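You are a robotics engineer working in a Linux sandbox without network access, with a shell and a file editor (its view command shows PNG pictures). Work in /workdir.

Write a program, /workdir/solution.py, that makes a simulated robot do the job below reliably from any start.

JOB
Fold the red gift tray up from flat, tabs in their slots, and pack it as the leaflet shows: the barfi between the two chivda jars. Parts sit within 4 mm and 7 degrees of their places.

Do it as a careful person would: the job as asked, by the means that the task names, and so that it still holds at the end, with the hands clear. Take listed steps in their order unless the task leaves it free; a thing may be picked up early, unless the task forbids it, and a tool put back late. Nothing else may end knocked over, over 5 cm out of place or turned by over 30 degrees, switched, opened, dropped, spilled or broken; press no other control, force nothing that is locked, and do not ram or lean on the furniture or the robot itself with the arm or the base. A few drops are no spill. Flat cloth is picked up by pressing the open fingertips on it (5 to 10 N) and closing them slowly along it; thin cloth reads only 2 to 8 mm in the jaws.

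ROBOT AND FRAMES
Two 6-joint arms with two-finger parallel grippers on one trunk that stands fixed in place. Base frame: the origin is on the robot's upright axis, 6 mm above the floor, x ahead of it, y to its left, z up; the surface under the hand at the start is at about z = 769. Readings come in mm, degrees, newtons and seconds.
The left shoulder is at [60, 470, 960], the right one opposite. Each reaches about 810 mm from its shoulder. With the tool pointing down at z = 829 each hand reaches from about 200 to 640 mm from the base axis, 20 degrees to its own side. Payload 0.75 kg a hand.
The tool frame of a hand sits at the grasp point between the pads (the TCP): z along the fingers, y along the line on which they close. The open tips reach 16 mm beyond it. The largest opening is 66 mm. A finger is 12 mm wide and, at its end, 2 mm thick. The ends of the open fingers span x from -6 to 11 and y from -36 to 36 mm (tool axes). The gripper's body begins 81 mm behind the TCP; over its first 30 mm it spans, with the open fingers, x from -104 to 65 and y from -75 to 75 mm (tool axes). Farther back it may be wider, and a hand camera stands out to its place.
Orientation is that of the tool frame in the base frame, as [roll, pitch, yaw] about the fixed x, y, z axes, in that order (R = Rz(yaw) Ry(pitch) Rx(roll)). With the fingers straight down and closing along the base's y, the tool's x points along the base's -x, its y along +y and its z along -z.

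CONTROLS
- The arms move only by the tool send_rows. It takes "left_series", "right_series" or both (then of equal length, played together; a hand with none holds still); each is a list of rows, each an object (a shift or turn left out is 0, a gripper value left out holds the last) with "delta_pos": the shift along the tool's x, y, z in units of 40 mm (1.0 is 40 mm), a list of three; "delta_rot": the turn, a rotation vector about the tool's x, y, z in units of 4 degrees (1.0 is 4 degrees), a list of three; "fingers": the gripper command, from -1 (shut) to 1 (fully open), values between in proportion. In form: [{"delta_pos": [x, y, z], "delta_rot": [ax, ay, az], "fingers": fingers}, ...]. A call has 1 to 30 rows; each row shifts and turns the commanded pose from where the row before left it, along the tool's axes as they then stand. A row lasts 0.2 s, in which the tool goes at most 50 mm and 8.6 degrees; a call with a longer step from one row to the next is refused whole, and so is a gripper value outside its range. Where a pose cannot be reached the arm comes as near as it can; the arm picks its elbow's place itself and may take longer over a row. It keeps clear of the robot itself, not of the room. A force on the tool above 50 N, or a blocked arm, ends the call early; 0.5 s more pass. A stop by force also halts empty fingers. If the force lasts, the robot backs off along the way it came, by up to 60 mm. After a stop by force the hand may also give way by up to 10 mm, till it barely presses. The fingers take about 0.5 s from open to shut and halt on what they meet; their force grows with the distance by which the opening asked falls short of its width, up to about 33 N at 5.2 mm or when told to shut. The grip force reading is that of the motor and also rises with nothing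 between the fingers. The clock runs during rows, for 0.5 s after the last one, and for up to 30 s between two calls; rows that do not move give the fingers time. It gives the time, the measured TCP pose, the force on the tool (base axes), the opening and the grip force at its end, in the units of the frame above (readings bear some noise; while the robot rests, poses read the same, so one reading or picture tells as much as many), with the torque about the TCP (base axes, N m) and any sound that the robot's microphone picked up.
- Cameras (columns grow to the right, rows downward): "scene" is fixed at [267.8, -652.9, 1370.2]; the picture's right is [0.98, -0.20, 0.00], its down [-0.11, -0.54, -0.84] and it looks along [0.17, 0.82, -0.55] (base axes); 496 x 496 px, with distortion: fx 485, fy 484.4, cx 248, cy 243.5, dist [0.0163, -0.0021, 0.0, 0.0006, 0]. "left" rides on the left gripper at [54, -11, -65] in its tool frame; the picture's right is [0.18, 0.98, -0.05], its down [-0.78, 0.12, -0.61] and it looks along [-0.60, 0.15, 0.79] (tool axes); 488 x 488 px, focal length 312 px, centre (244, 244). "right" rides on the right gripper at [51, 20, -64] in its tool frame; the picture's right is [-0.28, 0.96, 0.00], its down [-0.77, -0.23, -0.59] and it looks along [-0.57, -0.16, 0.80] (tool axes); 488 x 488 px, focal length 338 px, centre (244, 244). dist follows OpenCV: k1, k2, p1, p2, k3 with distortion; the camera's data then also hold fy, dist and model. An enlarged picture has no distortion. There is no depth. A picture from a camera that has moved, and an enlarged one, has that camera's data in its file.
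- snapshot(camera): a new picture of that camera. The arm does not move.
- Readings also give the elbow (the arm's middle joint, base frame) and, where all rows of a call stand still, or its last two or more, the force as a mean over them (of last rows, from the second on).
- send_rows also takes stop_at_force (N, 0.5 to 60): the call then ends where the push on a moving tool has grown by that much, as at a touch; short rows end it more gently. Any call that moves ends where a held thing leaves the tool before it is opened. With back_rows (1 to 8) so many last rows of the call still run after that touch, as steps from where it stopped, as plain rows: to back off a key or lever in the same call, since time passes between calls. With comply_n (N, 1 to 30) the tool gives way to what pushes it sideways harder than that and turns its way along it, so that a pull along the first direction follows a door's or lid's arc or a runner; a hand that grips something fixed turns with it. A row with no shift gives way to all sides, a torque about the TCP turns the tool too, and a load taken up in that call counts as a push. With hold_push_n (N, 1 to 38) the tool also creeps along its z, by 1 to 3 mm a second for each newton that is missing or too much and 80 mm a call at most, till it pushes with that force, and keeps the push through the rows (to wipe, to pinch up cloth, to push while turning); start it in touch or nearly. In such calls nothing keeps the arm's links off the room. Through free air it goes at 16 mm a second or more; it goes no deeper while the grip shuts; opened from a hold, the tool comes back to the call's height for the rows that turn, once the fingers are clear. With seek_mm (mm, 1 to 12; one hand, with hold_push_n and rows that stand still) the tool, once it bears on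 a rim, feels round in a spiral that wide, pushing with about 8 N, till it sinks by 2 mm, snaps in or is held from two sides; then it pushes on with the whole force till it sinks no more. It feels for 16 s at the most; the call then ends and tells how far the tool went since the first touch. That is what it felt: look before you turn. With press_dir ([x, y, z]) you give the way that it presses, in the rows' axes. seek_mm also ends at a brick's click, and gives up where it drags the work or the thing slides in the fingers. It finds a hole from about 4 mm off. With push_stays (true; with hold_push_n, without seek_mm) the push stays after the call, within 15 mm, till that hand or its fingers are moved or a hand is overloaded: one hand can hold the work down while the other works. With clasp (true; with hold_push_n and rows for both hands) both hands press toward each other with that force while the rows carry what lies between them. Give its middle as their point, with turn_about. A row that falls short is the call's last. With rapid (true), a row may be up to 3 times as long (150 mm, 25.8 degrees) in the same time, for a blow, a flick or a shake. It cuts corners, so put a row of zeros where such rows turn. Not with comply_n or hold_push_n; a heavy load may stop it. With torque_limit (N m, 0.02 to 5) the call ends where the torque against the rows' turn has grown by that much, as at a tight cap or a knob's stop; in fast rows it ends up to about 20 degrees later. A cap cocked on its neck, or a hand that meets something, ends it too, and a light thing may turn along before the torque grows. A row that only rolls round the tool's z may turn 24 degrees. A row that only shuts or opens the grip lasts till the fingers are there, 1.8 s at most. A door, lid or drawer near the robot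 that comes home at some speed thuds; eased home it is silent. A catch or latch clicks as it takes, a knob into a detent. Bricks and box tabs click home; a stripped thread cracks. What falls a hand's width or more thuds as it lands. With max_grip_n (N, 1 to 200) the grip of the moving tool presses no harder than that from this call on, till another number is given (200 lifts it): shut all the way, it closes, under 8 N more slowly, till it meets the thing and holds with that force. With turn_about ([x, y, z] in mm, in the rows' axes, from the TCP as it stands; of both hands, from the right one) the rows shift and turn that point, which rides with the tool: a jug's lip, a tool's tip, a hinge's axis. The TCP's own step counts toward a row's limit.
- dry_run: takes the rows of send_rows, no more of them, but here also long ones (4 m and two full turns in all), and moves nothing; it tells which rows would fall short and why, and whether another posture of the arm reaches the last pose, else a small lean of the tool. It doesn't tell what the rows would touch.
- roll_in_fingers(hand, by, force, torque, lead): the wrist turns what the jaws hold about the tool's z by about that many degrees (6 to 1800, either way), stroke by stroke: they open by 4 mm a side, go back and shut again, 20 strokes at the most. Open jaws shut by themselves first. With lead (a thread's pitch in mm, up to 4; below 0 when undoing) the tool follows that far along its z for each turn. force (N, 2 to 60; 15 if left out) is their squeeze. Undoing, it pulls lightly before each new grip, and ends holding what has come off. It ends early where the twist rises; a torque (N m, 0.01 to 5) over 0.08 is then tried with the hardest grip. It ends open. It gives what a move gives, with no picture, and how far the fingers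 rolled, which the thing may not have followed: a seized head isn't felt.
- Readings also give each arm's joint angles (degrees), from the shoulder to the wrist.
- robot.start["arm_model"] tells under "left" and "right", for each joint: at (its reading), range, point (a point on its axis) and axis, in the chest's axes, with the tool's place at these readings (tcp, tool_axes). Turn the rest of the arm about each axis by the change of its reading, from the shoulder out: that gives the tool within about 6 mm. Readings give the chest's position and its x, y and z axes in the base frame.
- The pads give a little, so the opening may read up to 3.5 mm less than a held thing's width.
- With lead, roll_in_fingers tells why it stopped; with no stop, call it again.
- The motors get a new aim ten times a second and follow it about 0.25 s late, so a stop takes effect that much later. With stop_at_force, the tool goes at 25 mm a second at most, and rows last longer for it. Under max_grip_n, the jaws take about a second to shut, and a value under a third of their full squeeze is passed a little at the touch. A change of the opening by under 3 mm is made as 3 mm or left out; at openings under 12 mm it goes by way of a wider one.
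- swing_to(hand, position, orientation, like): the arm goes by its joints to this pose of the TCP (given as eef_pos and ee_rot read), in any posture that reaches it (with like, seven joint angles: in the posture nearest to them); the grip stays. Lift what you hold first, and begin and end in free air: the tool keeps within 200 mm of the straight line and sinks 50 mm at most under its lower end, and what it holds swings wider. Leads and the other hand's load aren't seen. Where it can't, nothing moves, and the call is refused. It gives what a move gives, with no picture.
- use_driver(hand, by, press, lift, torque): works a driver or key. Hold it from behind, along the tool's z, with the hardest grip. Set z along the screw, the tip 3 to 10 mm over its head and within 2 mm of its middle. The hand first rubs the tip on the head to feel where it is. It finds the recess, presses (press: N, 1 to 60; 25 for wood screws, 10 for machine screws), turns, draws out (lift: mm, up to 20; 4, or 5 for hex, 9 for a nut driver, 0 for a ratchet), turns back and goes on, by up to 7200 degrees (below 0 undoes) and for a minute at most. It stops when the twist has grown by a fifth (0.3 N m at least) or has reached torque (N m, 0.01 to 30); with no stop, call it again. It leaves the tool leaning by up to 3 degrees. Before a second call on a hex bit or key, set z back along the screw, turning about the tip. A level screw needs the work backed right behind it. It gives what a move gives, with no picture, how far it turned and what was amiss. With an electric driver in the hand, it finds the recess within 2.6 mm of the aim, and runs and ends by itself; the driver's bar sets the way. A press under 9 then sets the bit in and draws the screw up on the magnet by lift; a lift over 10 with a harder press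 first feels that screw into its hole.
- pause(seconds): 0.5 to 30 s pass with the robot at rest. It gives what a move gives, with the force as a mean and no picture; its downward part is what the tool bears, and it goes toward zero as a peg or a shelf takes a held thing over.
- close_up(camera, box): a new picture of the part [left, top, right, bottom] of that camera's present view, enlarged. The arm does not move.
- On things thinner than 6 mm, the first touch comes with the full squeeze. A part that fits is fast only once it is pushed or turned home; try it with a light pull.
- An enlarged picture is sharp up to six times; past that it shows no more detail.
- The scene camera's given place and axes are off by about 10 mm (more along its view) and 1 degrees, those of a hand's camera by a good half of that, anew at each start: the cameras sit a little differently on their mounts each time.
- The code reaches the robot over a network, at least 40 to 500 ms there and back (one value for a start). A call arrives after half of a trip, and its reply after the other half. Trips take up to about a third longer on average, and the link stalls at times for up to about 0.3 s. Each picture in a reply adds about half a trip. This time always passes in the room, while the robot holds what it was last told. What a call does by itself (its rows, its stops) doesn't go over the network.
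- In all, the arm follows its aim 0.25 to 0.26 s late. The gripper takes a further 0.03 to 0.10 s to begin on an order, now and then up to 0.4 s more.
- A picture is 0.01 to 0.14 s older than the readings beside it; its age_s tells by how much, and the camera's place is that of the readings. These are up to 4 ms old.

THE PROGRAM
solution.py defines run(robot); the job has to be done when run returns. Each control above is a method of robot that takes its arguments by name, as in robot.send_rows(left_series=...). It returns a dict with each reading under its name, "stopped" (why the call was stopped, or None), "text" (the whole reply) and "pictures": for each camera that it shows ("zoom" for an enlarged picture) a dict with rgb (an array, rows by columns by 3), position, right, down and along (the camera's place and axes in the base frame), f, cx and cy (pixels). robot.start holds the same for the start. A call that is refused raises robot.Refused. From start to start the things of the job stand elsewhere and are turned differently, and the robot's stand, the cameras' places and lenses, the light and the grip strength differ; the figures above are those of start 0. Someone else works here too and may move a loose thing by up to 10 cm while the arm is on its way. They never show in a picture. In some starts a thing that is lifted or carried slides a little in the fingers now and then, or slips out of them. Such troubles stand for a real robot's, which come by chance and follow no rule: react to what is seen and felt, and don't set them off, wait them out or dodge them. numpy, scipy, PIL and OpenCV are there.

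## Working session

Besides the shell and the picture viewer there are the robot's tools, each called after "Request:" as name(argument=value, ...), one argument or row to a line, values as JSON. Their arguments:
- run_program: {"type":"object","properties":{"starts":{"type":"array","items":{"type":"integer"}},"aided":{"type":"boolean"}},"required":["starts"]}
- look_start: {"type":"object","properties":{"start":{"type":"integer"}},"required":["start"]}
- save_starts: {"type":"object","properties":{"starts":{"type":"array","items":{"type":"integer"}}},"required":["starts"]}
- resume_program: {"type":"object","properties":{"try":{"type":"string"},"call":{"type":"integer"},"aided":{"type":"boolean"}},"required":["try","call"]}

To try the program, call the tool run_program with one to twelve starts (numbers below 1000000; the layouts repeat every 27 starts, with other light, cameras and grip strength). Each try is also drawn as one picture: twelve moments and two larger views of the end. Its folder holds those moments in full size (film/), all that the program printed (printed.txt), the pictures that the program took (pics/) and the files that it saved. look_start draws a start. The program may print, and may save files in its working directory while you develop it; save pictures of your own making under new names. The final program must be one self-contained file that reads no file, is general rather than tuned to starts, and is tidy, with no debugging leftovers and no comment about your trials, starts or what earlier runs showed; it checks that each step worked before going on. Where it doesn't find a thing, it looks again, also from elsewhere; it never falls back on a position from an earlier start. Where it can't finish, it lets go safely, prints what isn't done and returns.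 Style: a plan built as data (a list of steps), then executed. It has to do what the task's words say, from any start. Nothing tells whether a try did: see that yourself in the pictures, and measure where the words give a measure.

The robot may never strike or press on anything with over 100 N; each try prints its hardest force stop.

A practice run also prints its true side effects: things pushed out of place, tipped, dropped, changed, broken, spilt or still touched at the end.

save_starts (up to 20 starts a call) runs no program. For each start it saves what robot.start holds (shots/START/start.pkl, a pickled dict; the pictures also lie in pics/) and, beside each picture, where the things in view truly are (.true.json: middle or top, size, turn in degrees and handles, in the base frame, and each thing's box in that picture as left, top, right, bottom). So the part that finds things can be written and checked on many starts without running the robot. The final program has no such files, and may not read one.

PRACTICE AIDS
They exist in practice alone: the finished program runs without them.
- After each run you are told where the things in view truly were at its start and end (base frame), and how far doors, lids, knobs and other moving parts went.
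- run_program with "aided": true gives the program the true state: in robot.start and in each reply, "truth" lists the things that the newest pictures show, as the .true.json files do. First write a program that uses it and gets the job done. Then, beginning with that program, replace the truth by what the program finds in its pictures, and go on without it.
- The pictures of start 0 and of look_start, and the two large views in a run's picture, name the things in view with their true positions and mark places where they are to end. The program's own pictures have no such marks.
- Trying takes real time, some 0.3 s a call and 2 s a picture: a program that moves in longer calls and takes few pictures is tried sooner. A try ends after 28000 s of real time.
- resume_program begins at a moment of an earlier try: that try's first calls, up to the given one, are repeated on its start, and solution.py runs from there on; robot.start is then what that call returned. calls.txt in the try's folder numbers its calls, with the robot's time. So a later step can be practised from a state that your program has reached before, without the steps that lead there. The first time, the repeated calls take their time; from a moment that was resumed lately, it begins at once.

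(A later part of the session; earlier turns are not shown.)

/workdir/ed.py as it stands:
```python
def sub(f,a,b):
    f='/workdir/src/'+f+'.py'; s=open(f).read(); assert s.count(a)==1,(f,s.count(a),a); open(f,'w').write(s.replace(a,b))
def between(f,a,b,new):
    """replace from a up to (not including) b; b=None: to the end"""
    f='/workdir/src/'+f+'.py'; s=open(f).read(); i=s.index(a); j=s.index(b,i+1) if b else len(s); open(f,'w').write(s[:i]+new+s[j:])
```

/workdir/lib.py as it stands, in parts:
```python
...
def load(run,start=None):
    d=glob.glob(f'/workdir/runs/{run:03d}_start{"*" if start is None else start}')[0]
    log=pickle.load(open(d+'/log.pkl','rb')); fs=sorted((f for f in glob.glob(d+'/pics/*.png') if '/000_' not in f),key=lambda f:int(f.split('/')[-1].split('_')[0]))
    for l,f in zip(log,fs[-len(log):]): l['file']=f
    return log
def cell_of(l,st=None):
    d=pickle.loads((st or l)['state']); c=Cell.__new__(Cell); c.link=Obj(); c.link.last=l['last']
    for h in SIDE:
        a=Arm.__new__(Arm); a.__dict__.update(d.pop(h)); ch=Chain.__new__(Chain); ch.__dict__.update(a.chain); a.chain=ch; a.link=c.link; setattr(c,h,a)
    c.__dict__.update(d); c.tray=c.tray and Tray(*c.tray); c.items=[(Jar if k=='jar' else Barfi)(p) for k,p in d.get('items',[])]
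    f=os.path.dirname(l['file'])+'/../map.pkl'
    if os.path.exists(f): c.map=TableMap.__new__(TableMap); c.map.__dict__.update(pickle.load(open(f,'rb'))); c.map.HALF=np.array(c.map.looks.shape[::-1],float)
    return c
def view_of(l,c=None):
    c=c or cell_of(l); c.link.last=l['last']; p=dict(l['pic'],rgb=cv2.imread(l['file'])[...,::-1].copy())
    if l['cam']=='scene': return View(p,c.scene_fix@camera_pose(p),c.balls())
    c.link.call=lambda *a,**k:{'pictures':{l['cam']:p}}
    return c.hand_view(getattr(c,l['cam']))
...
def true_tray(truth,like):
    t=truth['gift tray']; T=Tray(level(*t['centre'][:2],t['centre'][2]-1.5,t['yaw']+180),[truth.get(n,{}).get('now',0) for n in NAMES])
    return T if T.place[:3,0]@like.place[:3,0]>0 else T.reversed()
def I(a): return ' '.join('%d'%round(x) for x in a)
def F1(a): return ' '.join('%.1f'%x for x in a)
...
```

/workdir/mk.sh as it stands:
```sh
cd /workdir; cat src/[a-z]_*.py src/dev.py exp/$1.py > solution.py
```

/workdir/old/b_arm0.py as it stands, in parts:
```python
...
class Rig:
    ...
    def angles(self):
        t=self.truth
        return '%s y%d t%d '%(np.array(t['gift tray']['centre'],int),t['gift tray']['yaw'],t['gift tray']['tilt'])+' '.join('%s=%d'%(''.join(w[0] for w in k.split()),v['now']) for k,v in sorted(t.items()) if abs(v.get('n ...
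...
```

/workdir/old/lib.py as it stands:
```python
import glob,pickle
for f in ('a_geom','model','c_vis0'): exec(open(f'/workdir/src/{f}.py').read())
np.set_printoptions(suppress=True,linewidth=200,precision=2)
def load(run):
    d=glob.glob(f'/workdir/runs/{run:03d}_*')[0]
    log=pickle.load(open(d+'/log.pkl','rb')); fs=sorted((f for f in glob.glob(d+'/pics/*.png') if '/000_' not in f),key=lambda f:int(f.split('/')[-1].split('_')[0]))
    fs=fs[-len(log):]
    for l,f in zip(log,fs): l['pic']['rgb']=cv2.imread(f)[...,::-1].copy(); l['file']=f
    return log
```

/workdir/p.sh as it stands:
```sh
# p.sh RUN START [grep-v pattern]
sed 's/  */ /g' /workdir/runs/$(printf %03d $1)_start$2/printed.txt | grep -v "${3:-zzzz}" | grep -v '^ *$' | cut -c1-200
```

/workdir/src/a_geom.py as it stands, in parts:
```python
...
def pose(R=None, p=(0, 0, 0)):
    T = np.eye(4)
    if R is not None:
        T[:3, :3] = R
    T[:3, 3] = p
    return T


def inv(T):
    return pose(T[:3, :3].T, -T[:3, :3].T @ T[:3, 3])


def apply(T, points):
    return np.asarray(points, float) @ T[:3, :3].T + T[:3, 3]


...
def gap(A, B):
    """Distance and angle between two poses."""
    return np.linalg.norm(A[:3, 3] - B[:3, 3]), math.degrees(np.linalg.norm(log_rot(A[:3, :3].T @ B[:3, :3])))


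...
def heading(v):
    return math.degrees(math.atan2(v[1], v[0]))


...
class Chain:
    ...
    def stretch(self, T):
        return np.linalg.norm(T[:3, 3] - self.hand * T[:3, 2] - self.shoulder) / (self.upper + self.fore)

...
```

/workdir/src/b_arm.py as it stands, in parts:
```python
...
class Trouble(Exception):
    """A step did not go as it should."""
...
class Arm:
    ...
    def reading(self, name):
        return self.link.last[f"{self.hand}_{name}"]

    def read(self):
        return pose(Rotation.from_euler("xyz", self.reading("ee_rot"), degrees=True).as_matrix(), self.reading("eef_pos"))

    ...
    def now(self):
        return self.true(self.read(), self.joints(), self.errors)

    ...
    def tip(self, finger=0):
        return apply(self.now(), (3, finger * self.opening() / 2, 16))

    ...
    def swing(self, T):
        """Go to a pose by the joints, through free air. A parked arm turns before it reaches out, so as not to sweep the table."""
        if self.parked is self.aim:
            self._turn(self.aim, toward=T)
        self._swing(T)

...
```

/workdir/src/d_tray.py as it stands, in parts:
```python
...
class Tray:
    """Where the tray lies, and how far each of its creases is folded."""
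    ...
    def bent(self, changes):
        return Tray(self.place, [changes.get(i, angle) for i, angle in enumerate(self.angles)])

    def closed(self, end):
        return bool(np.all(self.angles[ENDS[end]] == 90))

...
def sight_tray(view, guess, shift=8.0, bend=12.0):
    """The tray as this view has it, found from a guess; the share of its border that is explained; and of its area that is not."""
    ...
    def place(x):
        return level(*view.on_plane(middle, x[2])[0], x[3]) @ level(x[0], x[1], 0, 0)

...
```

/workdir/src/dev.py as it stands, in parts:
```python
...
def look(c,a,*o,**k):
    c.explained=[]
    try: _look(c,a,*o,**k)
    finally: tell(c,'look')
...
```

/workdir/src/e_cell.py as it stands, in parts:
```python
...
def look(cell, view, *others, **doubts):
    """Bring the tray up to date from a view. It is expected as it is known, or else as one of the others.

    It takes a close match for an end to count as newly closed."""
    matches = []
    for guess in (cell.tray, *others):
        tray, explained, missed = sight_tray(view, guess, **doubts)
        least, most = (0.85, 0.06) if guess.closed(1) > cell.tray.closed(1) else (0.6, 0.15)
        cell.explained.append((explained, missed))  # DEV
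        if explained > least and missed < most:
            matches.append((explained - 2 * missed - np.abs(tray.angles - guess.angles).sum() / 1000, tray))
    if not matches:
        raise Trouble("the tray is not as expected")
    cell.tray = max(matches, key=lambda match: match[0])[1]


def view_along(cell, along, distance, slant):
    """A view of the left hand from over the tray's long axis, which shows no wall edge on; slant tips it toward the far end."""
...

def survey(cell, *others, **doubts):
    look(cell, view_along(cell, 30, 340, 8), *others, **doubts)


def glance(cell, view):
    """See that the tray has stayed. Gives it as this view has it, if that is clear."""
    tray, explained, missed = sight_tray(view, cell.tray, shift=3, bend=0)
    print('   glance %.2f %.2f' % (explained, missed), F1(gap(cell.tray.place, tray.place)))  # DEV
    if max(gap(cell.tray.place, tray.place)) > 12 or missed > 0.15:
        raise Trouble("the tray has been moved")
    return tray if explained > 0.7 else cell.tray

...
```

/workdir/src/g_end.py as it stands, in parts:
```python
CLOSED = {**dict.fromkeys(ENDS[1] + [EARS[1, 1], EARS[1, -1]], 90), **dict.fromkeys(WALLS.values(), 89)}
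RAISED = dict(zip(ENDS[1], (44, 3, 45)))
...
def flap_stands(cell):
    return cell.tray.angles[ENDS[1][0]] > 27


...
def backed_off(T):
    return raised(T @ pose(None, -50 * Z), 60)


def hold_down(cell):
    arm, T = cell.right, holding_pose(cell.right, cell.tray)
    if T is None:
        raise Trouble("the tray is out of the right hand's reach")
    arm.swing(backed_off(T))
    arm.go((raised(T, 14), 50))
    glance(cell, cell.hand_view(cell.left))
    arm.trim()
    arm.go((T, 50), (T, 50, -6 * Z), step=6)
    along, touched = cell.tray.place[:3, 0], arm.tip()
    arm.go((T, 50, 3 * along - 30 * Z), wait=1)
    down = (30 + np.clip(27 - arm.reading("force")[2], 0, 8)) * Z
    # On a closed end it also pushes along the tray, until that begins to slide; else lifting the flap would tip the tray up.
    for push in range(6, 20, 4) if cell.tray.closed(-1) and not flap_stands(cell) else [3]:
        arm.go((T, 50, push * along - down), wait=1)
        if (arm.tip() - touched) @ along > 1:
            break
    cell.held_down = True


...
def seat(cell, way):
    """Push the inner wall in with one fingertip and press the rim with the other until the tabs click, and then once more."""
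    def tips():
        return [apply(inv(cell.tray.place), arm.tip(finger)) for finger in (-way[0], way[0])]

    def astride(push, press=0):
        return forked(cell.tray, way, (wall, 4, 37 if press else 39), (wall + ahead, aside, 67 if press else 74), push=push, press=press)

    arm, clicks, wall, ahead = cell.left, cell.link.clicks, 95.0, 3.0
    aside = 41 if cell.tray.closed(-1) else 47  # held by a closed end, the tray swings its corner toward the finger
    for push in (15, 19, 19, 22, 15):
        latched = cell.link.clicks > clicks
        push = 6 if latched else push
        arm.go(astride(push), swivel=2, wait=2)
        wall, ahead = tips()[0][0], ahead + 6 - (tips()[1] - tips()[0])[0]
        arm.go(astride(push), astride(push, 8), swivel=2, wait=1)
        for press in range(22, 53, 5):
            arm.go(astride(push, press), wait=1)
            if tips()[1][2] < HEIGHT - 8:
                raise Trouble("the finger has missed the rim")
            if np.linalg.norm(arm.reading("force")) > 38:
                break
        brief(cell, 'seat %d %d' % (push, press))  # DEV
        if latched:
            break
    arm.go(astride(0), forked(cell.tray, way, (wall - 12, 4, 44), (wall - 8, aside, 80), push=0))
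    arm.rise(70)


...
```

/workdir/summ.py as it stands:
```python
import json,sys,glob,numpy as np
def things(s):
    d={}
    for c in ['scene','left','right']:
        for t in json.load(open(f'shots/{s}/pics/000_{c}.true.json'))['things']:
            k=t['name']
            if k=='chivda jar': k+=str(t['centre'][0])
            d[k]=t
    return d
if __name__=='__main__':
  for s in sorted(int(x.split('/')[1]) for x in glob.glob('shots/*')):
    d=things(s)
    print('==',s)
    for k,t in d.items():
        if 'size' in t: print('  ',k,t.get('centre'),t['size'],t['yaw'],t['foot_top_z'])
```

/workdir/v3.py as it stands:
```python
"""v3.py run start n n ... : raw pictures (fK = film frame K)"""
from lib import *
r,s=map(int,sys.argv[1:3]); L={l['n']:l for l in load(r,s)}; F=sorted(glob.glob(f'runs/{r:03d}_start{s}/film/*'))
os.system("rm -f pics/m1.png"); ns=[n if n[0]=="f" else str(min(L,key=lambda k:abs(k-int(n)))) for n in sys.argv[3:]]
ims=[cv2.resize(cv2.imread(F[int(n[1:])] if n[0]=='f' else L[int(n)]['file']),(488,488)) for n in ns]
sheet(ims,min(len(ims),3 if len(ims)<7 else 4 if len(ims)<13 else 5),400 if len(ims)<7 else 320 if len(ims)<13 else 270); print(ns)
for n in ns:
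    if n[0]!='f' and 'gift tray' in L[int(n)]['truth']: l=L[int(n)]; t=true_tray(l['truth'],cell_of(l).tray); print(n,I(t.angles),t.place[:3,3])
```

```bash
cd /workdir && python3 v3.py 102 66 361 380 383 464 483 501; sh p.sh 102 66 'set_down\|settle\|let_go' | sed -n '/put the barfi/,$p' | grep look | cut -c1-150 | head -5; cat > t41.py <<'E'
from lib import *
r,s=map(int,sys.argv[1:3])
for l in load(r,s):
    if int(sys.argv[3])<=l['n']<=int(sys.argv[4]):
        c=cell_of(l); T=true_tray(l['truth'],c.tray); W=inv(c.W@T.place); a=c.right
        print(l['n'],l['cam'],'right tips',F1(apply(W,a.tip(-1))),'/',F1(apply(W,a.tip(1))),'F',I(W[:3,:3]@a.reading('force')),'lean',I([math.degrees(math.acos(-a.now()[2,2]))]),'push',I(W[:3,:3]@a.push),'yaw',I([heading(T.place[:3,0])]),'stretch %.2f'%a.stretch(a.now()))
E
python3 t41.py 102 66 320 490; echo; python3 t41.py 101 66 370 400; echo; python3 t41.py 102 68 340 380; echo; python3 t41.py 102 59 345 390
```

```text
['360', '380', '383', '462', '483', '501']
360 88 88 84 84 90 90 41 0 49 90 94 86 [428.  222.  792.5]
380 88 88 90 90 90 90 90 56 122 90 94 86 [427.  220.  792.5]
383 88 88 86 86 90 90 51 26 78 90 94 86 [409.  297.  792.5]
462 88 88 83 83 90 90 40 22 48 90 93 86 [415.  295.  792.5]
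483 88 88 89 89 90 90 84 38 94 90 93 86 [418.  353.  792.5]
501 91 88 88 86 90 90 51 31 67 90 93 86 [440.  384.  792.5]
#549 t990 look at 450 393 44 | 90 90 90 90 90 90 90 90 90 90 90 90 | ex 89 10 || err 0.7 -1.5 -0.0 -0.1 | 91 88 88 86 90 90 51 31 67 90 93 86
#597 t1066 look at 450 394 44 | 90 90 90 90 90 90 90 90 90 90 90 90 | ex 90 8 || err 1.2 -1.2 -0.0 -0.1 | 91 88 88 86 90 90 51 31 67 90 93 86
#640 t1140 look at 450 394 44 | 90 90 90 90 90 90 90 90 90 90 90 90 | ex 91 9 || err 1.1 -1.2 -0.0 -0.1 | 91 88 88 86 90 90 51 31 67 90 93 86
332 left right tips -98.6 -21.2 68.6 / -98.7 28.5 68.1 F 0 -3 24 lean 50 push 18 0 -31 yaw 66 stretch 0.86
342 left right tips -97.5 -20.7 68.6 / -97.6 29.0 68.1 F 0 -3 23 lean 50 push 18 0 -31 yaw 66 stretch 0.86
348 scene right tips -99.3 -21.8 66.6 / -100.2 27.9 66.0 F 1 -2 23 lean 50 push 18 0 -31 yaw 65 stretch 0.86
356 left right tips -662.7 -113.5 211.6 / -625.0 -80.6 212.5 F 5 -3 1 lean 1 push 0 0 0 yaw 65 stretch 0.54
360 left right tips -97.8 -22.5 83.5 / -97.2 27.5 83.9 F -12 2 2 lean 50 push 0 0 0 yaw 65 stretch 0.86
375 scene right tips -100.1 -21.0 67.7 / -101.3 29.2 66.4 F -8 1 20 lean 48 push 3 0 -31 yaw 65 stretch 0.86
380 scene right tips -99.8 -21.4 67.6 / -101.0 28.7 66.3 F -7 0 20 lean 48 push 3 0 -31 yaw 65 stretch 0.86
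383 scene right tips -64.5 -186.0 12.8 / -104.1 -155.5 12.7 F 1 1 2 lean 41 push -3 -3 -31 yaw 14 stretch 0.85
399 left right tips 172.0 -798.6 212.0 / 132.4 -746.0 212.6 F 3 4 2 lean 1 push 0 0 0 yaw -21 stretch 0.54
401 left right tips 172.0 -798.5 212.0 / 132.3 -745.9 212.6 F 3 5 2 lean 1 push 0 0 0 yaw -21 stretch 0.54
406 left right tips 171.8 -798.6 212.0 / 132.2 -745.9 212.6 F 3 4 3 lean 1 push 0 0 0 yaw -21 stretch 0.54
408 left right tips 171.8 -798.6 212.0 / 132.2 -745.9 212.6 F 3 4 3 lean 1 push 0 0 0 yaw -21 stretch 0.54
416 left right tips -731.3 -123.2 211.9 / -679.4 -82.6 212.5 F 4 -4 2 lean 1 push 0 0 0 yaw 68 stretch 0.54
420 left right tips -97.2 -23.6 83.5 / -97.1 26.4 83.5 F -18 1 1 lean 50 push 0 0 0 yaw 68 stretch 0.95
435 left right tips -98.6 -22.3 68.6 / -98.1 27.7 68.3 F -4 -1 25 lean 49 push 18 0 -30 yaw 69 stretch 0.95
444 left right tips -101.9 -22.4 66.3 / -103.0 27.8 65.0 F 0 -1 24 lean 49 push 18 0 -30 yaw 68 stretch 0.95
450 scene right tips -102.9 -22.7 64.9 / -104.0 27.5 63.6 F 0 -2 24 lean 49 push 18 0 -30 yaw 68 stretch 0.95
458 left right tips -729.3 -131.6 211.6 / -690.5 -100.1 212.0 F 4 -4 3 lean 0 push 0 0 0 yaw 67 stretch 0.54
462 left right tips -98.6 -26.6 82.5 / -98.1 23.4 82.8 F -21 2 1 lean 50 push 0 0 0 yaw 67 stretch 0.96
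475 scene right tips -97.9 -22.1 68.5 / -97.9 27.9 68.1 F -11 1 21 lean 48 push 3 0 -30 yaw 67 stretch 0.96
480 scene right tips -100.7 -22.3 67.1 / -101.0 27.7 66.4 F -7 -1 21 lean 48 push 3 0 -30 yaw 67 stretch 0.96
483 scene right tips -146.0 -108.8 4.5 / -166.9 -63.4 4.1 F 2 0 2 lean 40 push -4 -2 -30 yaw 43 stretch 0.95

372 left right tips -97.6 -23.3 83.0 / -96.9 26.3 83.0 F -7 18 1 lean 50 push 0 0 0 yaw 103 stretch 0.97
383 scene right tips -88.9 -19.6 65.8 / -89.1 29.4 64.3 F 0 0 31 lean 47 push 3 0 -30 yaw 103 stretch 0.96
388 scene right tips -88.9 -19.4 65.8 / -89.3 29.1 64.3 F 1 -1 31 lean 47 push 3 0 -30 yaw 103 stretch 0.96
391 scene right tips -93.0 -19.7 62.4 / -91.8 29.1 60.3 F 12 -12 30 lean 46 push -4 0 -30 yaw 105 stretch 0.96
398 scene right tips -93.0 -19.7 66.6 / -88.9 28.4 63.9 F 15 -11 29 lean 46 push -4 0 -30 yaw 109 stretch 0.96

340 left right tips -99.4 -25.3 85.8 / -99.5 24.7 85.8 F -7 12 2 lean 50 push 0 0 0 yaw 104 stretch 0.93
355 scene right tips -92.5 -21.1 70.2 / -93.5 28.1 68.4 F -3 2 23 lean 48 push 3 0 -30 yaw 104 stretch 0.93
360 scene right tips -92.6 -21.6 70.2 / -93.6 27.6 68.4 F 1 -3 23 lean 48 push 3 0 -30 yaw 104 stretch 0.93
363 scene right tips -95.8 -22.6 65.6 / -96.1 26.5 63.7 F 9 -2 24 lean 47 push -4 0 -30 yaw 105 stretch 0.93
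371 scene right tips -95.4 -22.0 70.4 / -93.2 26.4 68.3 F 9 2 21 lean 47 push -4 0 -30 yaw 108 stretch 0.93
379 scene right tips -96.2 -21.1 70.3 / -93.3 27.6 68.3 F 8 1 21 lean 47 push -4 0 -30 yaw 109 stretch 0.93

346 left right tips -97.1 -23.6 84.1 / -96.6 26.4 84.0 F -12 -2 3 lean 45 push 0 0 0 yaw 63 stretch 0.86
359 scene right tips -93.4 -24.6 67.2 / -92.8 25.2 67.1 F -3 3 21 lean 44 push 3 0 -32 yaw 63 stretch 0.86
364 scene right tips -93.4 -24.6 66.1 / -92.7 25.2 66.0 F -6 1 21 lean 44 push 3 0 -32 yaw 63 stretch 0.86
367 scene right tips -94.9 -25.4 61.4 / -95.6 24.6 61.9 F 7 2 19 lean 43 push -4 0 -32 yaw 61 stretch 0.86
377 scene right tips -92.8 -23.8 66.4 / -92.2 26.2 66.5 F 6 1 18 lean 44 push -4 0 -32 yaw 63 stretch 0.86
387 scene right tips -92.6 -26.0 66.3 / -92.8 24.0 66.4 F 10 3 19 lean 44 push -4 0 -32 yaw 62 stretch 0.86
```

View /workdir/pics/m1.png

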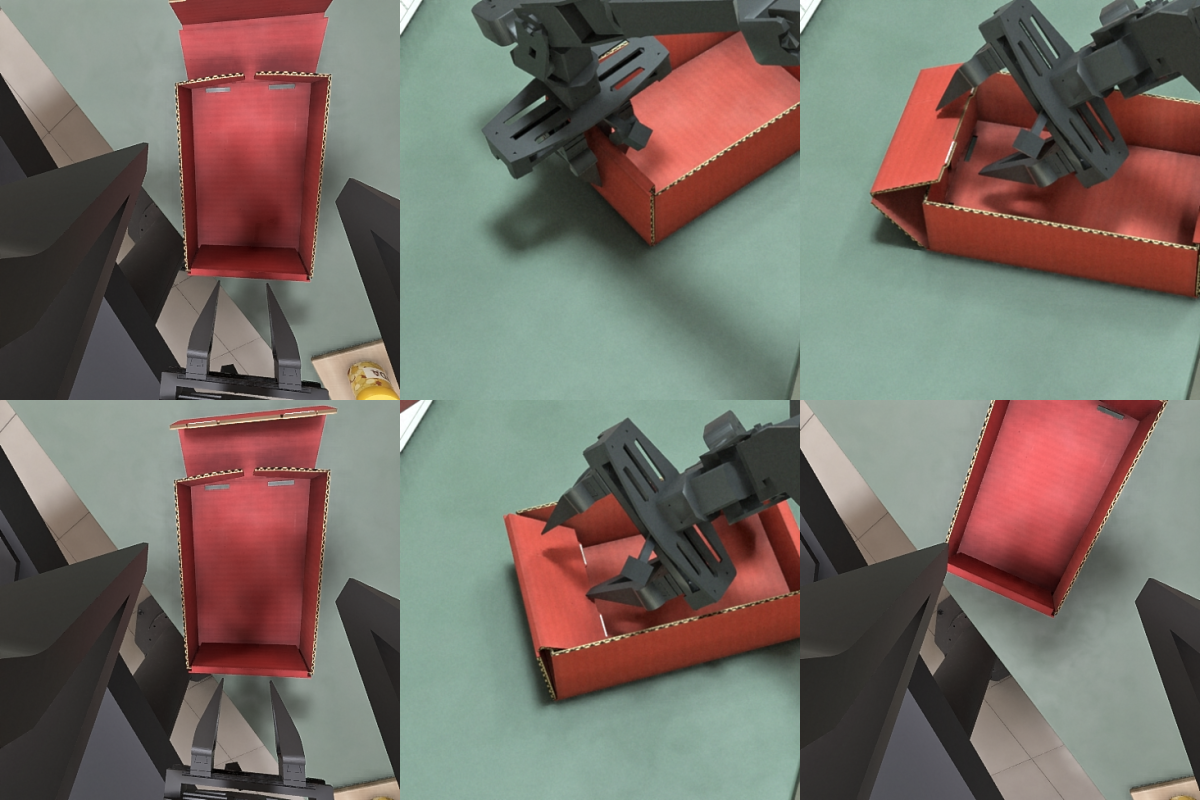

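```bash
cd /workdir && cat > t42.py <<'E'
from lib import *
import re
for d in sorted(sum((glob.glob('runs/%03d_*'%int(r)) for r in sys.argv[1:]),[])):
    r,s=map(int,re.findall(r'\d+',d)); txt=open(d+'/printed.txt').read().split('turn to the other end')
    if len(txt)<2: continue
    L={l['n']:l for l in load(r,s)}
    for n,tag in re.findall(r'#(\d+) (doubled|seat \d+ \d+)',txt[1]):
        if tag.startswith('seat 6'): continue
        l=L[int(n)]; c=cell_of(l); T=true_tray(l['truth'],c.tray); W=inv(c.W@T.place); a=c.left; b=c.right
        if tag=='doubled': print('\n%d/%d'%(r,s),'yaw',I([heading(T.place[:3,0])]),'hold',I(apply(W,b.tip())[::2]),end=' ')
        else: print('|',tag[5:],'top',I(T.angles[7:8]),'walls',I(T.angles[:2]),'y',I([apply(W,a.tip(k))[1] for k in(-1,1)]),'g',I([a.reading('finger_force')]),end=' ')
E
python3 t42.py 95 96 98 99 101 102
```

```text
96/41 yaw 100 hold -93 69 | 15 42 top 95 walls 88 90 y -12 -60 g 12 
96/42 yaw 66 hold -90 66 | 15 52 top 95 walls 88 88 y -10 -57 g 13 
96/43 yaw 76 hold -94 69 | 15 52 top 95 walls 88 88 y -10 -57 g 13 
96/44 yaw 104 hold -93 70 | 15 42 top 95 walls 88 88 y -10 -57 g 11 
96/46 yaw 61 hold -93 67 | 15 52 top 95 walls 88 90 y -4 -51 g 13 
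98/45 yaw 60 hold -93 65 | 15 52 top 95 walls 88 90 y -1 -47 g 15 
98/47 yaw 59 hold -95 70 | 15 52 top 93 walls 88 88 y -2 -48 g 14 
98/48 yaw 69 hold -96 68 | 15 52 top 95 walls 88 88 y -12 -59 g 10 
98/50 yaw 99 hold -91 68 | 15 42 top 95 walls 88 88 y -12 -59 g 11 
98/51 yaw 99 hold -96 70 | 15 47 top 81 walls 88 88 y -3 -50 g 20 
99/36 yaw 67 hold -93 64 | 15 52 top 95 walls 88 88 y -12 -60 g 13 
99/48 yaw 69 hold -96 68 | 15 52 top 95 walls 88 88 y -10 -58 g 12 
99/49 yaw 103 hold -93 71 | 15 42 top 95 walls 88 88 y -7 -54 g 12 
99/52 yaw 69 hold -94 69 | 15 47 top 95 walls 88 88 y -12 -58 g 9 
99/53 yaw 102 hold -90 68 | 15 42 top 95 walls 88 88 y -15 -62 g 11 
99/54 yaw 63 hold -97 68 | 15 52 top 95 walls 88 88 y -2 -49 g 13 
101/36 yaw 100 hold -93 68 | 15 42 top 95 walls 88 88 y -10 -58 g 12 
101/57 yaw 81 hold -92 67 | 15 52 top 93 walls 88 88 y -7 -55 g 11 
101/61 yaw 63 hold -95 68 | 15 52 top 95 walls 88 88 y -9 -54 g 11 
101/63 yaw 65 hold -96 69 | 15 52 top 95 walls 88 89 y -11 -58 g 12 
101/66 yaw 103 hold -89 65 | 15 37 top 59 walls 88 88 y -25 -71 g 11 
101/66 yaw 102 hold -87 65 | 15 37 top 60 walls 89 88 y -22 -69 g 11 
101/66 yaw 104 hold -88 65 
101/66 yaw 91 hold -92 68 
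101/66 yaw 98 hold -91 68 | 15 37 top 95 walls 89 88 y -17 -64 g 9 
102/59 yaw 63 hold -93 66 | 15 52 top 95 walls 88 88 y -5 -47 g 12 
102/66 yaw 65 hold -100 67 
102/66 yaw 67 hold -101 67 
102/68 yaw 104 hold -93 69 | 15 42 top 95 walls 88 88 y -16 -57 g 14 
102/70 yaw 68 hold -98 71 | 15 37 top 63 walls 87 88 y -12 -50 g 6 | 19 32 top 67 walls 86 88 y -14 -52 g 5 | 19 37 top 74 walls 86 88 y -13 -52 g 8 | 22 37 top 77 walls 85 88 y -13 -51 g 4 | 15 47 top 86 walls 86 88 y -12 -52 g 10 
```

```bash
cd /workdir && cat > /tmp/e.py <<'E'
import sys; sys.path.insert(0,'/workdir')
from ed import *
sub('g_end','''    aside = 41 if cell.tray.closed(-1) else 47  # held by a closed end, the tray swings its corner toward the finger
    for push in (15, 19, 19, 22, 15):
        latched = cell.link.clicks > clicks
        push = 6 if latched else push
''','''    # Held by a closed end, the tray may swing its corner under the finger, so some of the presses are nearer to the middle.
    for push, nearer in ((15, 0), (19, 6), (19, 0), (22, 6), (15, 0), (19, 0), (15, 0)):
        latched = cell.link.clicks > clicks
        push, aside = (6, 47) if latched else (push, 47 - nearer * cell.tray.closed(-1))
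''')
sub('g_end','''        raise Trouble("the tray is out of the right hand's reach")
    arm.swing(backed_off(T))
''','''        raise Trouble("the tray is out of the right hand's reach")
    arm.swing(backed_off(T))
    if cell.tray.closed(-1) and flap_stands(cell):
        T = T @ pose(None, 4 * Z)  # hooked over the rim
''')
sub('e_cell','''        least, most = (0.85, 0.06) if guess.closed(1) > cell.tray.closed(1) else (0.6, 0.15)
''','''        least, most, handicap = (0.85, 0.06, 0.012) if guess.closed(1) > cell.tray.closed(1) else (0.6, 0.15, 0)
''')
sub('e_cell','''explained - 2 * missed - np.abs''','''explained - 2 * missed - handicap - np.abs''')
sub('e_cell','''It takes a close match for an end to count as newly closed.''','''It takes a close match, and a clearly better one, for an end to count as newly closed.''')
sub('e_cell','''def survey(cell, *others, **doubts):
    look(cell, view_along(cell, 30, 340, 8), *others, **doubts)
''','''def survey(cell, *others, **doubts):
    """Look at the tray from above. If it is found far off, its end may not have been in view, so look again from over there."""
    guesses = [cell.tray, *others]
    for _ in range(3):
        aimed_at = cell.tray.place
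        cell.tray = guesses[0]
        look(cell, view_along(cell, 30, 340, 8), *guesses[1:], **doubts)
        if max(gap(aimed_at, cell.tray.place)) < 25:
            return
        guesses = [Tray(cell.tray.place, guess.angles) for guess in guesses]
''')
E
python3 /tmp/e.py; grep -n "survey(" src/*.py; cat > t43.py <<'E'
from lib import *
import re
for d in sorted(sum((glob.glob('runs/%03d_*'%int(r)) for r in sys.argv[1:]),[])):
    r,s=map(int,re.findall(r'\d+',d)); txt=re.sub(' +',' ',open(d+'/printed.txt').read())
    L={l['n']:l for l in load(r,s)}; out=[]
    for n in re.findall(r' seat [^\n]*\n(?: [^\n]*\n)*#(\d+) t\d+ look',txt):
        l=L[int(n)]; c=cell_of(l); v=view_of(l,c); sc=[]
        for g in (c.tray,c.tray.bent(CLOSED),c.tray.bent(RAISED)):
            t,e,m=sight_tray(v,g); sc.append((e-2*m-np.abs(t.angles-g.angles).sum()/1000,t.angles[6]))
        out.append('%.3f (%d %d)'%(sc[1][0]-max(sc[0][0],sc[2][0]),sc[0][1],sc[2][1]))
    print(r,s,out)
E
python3 t43.py 98 99 101 102
```

```text
src/e_cell.py:207:def survey(cell, *others, **doubts):
src/f_fold.py:125:    survey(cell, before)
src/g_end.py:96:    survey(cell, *doubts)
src/g_end.py:142:    survey(cell, before.bent(CAUGHT), before, shift=15)
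src/g_end.py:255:    survey(cell, before.bent(CLOSED), before)
src/h_move.py:79:    survey(cell, *[Tray(blend(before.place, cell.tray.place, t), before.angles) for t in np.arange(0, 1, 0.125)], shift=20)
src/h_move.py:108:    survey(cell, shift=15)
src/k_plan.py:94:            return survey(cell, *map(cell.tray.bent, changes), shift=15, bend=20)
98 45 ['0.110 (79 74)', '0.347 (71 69)']
98 47 ['0.099 (83 73)', '0.048 (90 70)']
98 48 ['0.125 (77 72)', '0.044 (89 89)']
98 49 ['0.070 (69 69)']
98 50 ['0.133 (73 76)', '0.353 (67 69)']
98 51 ['0.125 (79 70)', '0.044 (89 89)']
99 36 ['0.114 (80 70)', '0.327 (74 68)']
99 48 ['0.125 (78 71)', '0.043 (89 89)']
99 49 ['0.072 (70 69)', '0.039 (88 88)']
99 52 ['0.122 (81 74)', '0.366 (71 70)']
99 53 ['0.111 (81 73)', '0.042 (90 90)']
99 54 ['0.079 (83 73)', '0.349 (72 69)']
101 36 ['0.119 (79 72)', '0.019 (69 69)']
101 57 ['0.101 (82 74)', '0.402 (70 68)']
101 59 ['0.104 (78 73)']
101 61 ['0.093 (80 74)', '0.035 (89 69)']
101 63 ['0.111 (78 78)', '0.410 (69 69)']
101 66 ['0.057 (71 68)', '0.241 (66 67)']
102 59 ['0.118 (77 75)', '0.352 (71 63)']
102 66 ['0.055 (68 67)']
102 68 ['0.118 (76 70)', '0.036 (89 89)']
102 70 ['0.100 (83 72)', '0.046 (90 89)']
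```

```bash
cd /workdir && sed -i 's/(0.85, 0.06, 0.012)/(0.85, 0.06, 0.006)/' src/e_cell.py && grep -n "handicap\|aimed_at" src/e_cell.py && grep -n "nearer\|hooked" src/g_end.py && sh mk.sh e8 && python3 -c "import ast;ast.parse(open('solution.py').read())" && ls runs | tail -3
```

```text
187:        least, most, handicap = (0.85, 0.06, 0.006) if guess.closed(1) > cell.tray.closed(1) else (0.6, 0.15, 0)
190:            matches.append((explained - 2 * missed - handicap - np.abs(tray.angles - guess.angles).sum() / 1000, tray))
211:        aimed_at = cell.tray.place
214:        if max(gap(aimed_at, cell.tray.place)) < 25:
33:        T = T @ pose(None, 4 * Z)  # hooked over the rim
221:    # Held by a closed end, the tray may swing its corner under the finger, so some of the presses are nearer to the middle.
222:    for push, nearer in ((15, 0), (19, 6), (19, 0), (22, 6), (15, 0), (19, 0), (15, 0)):
224:        push, aside = (6, 47) if latched else (push, 47 - nearer * cell.tray.closed(-1))
102_start66
102_start68
102_start70
```

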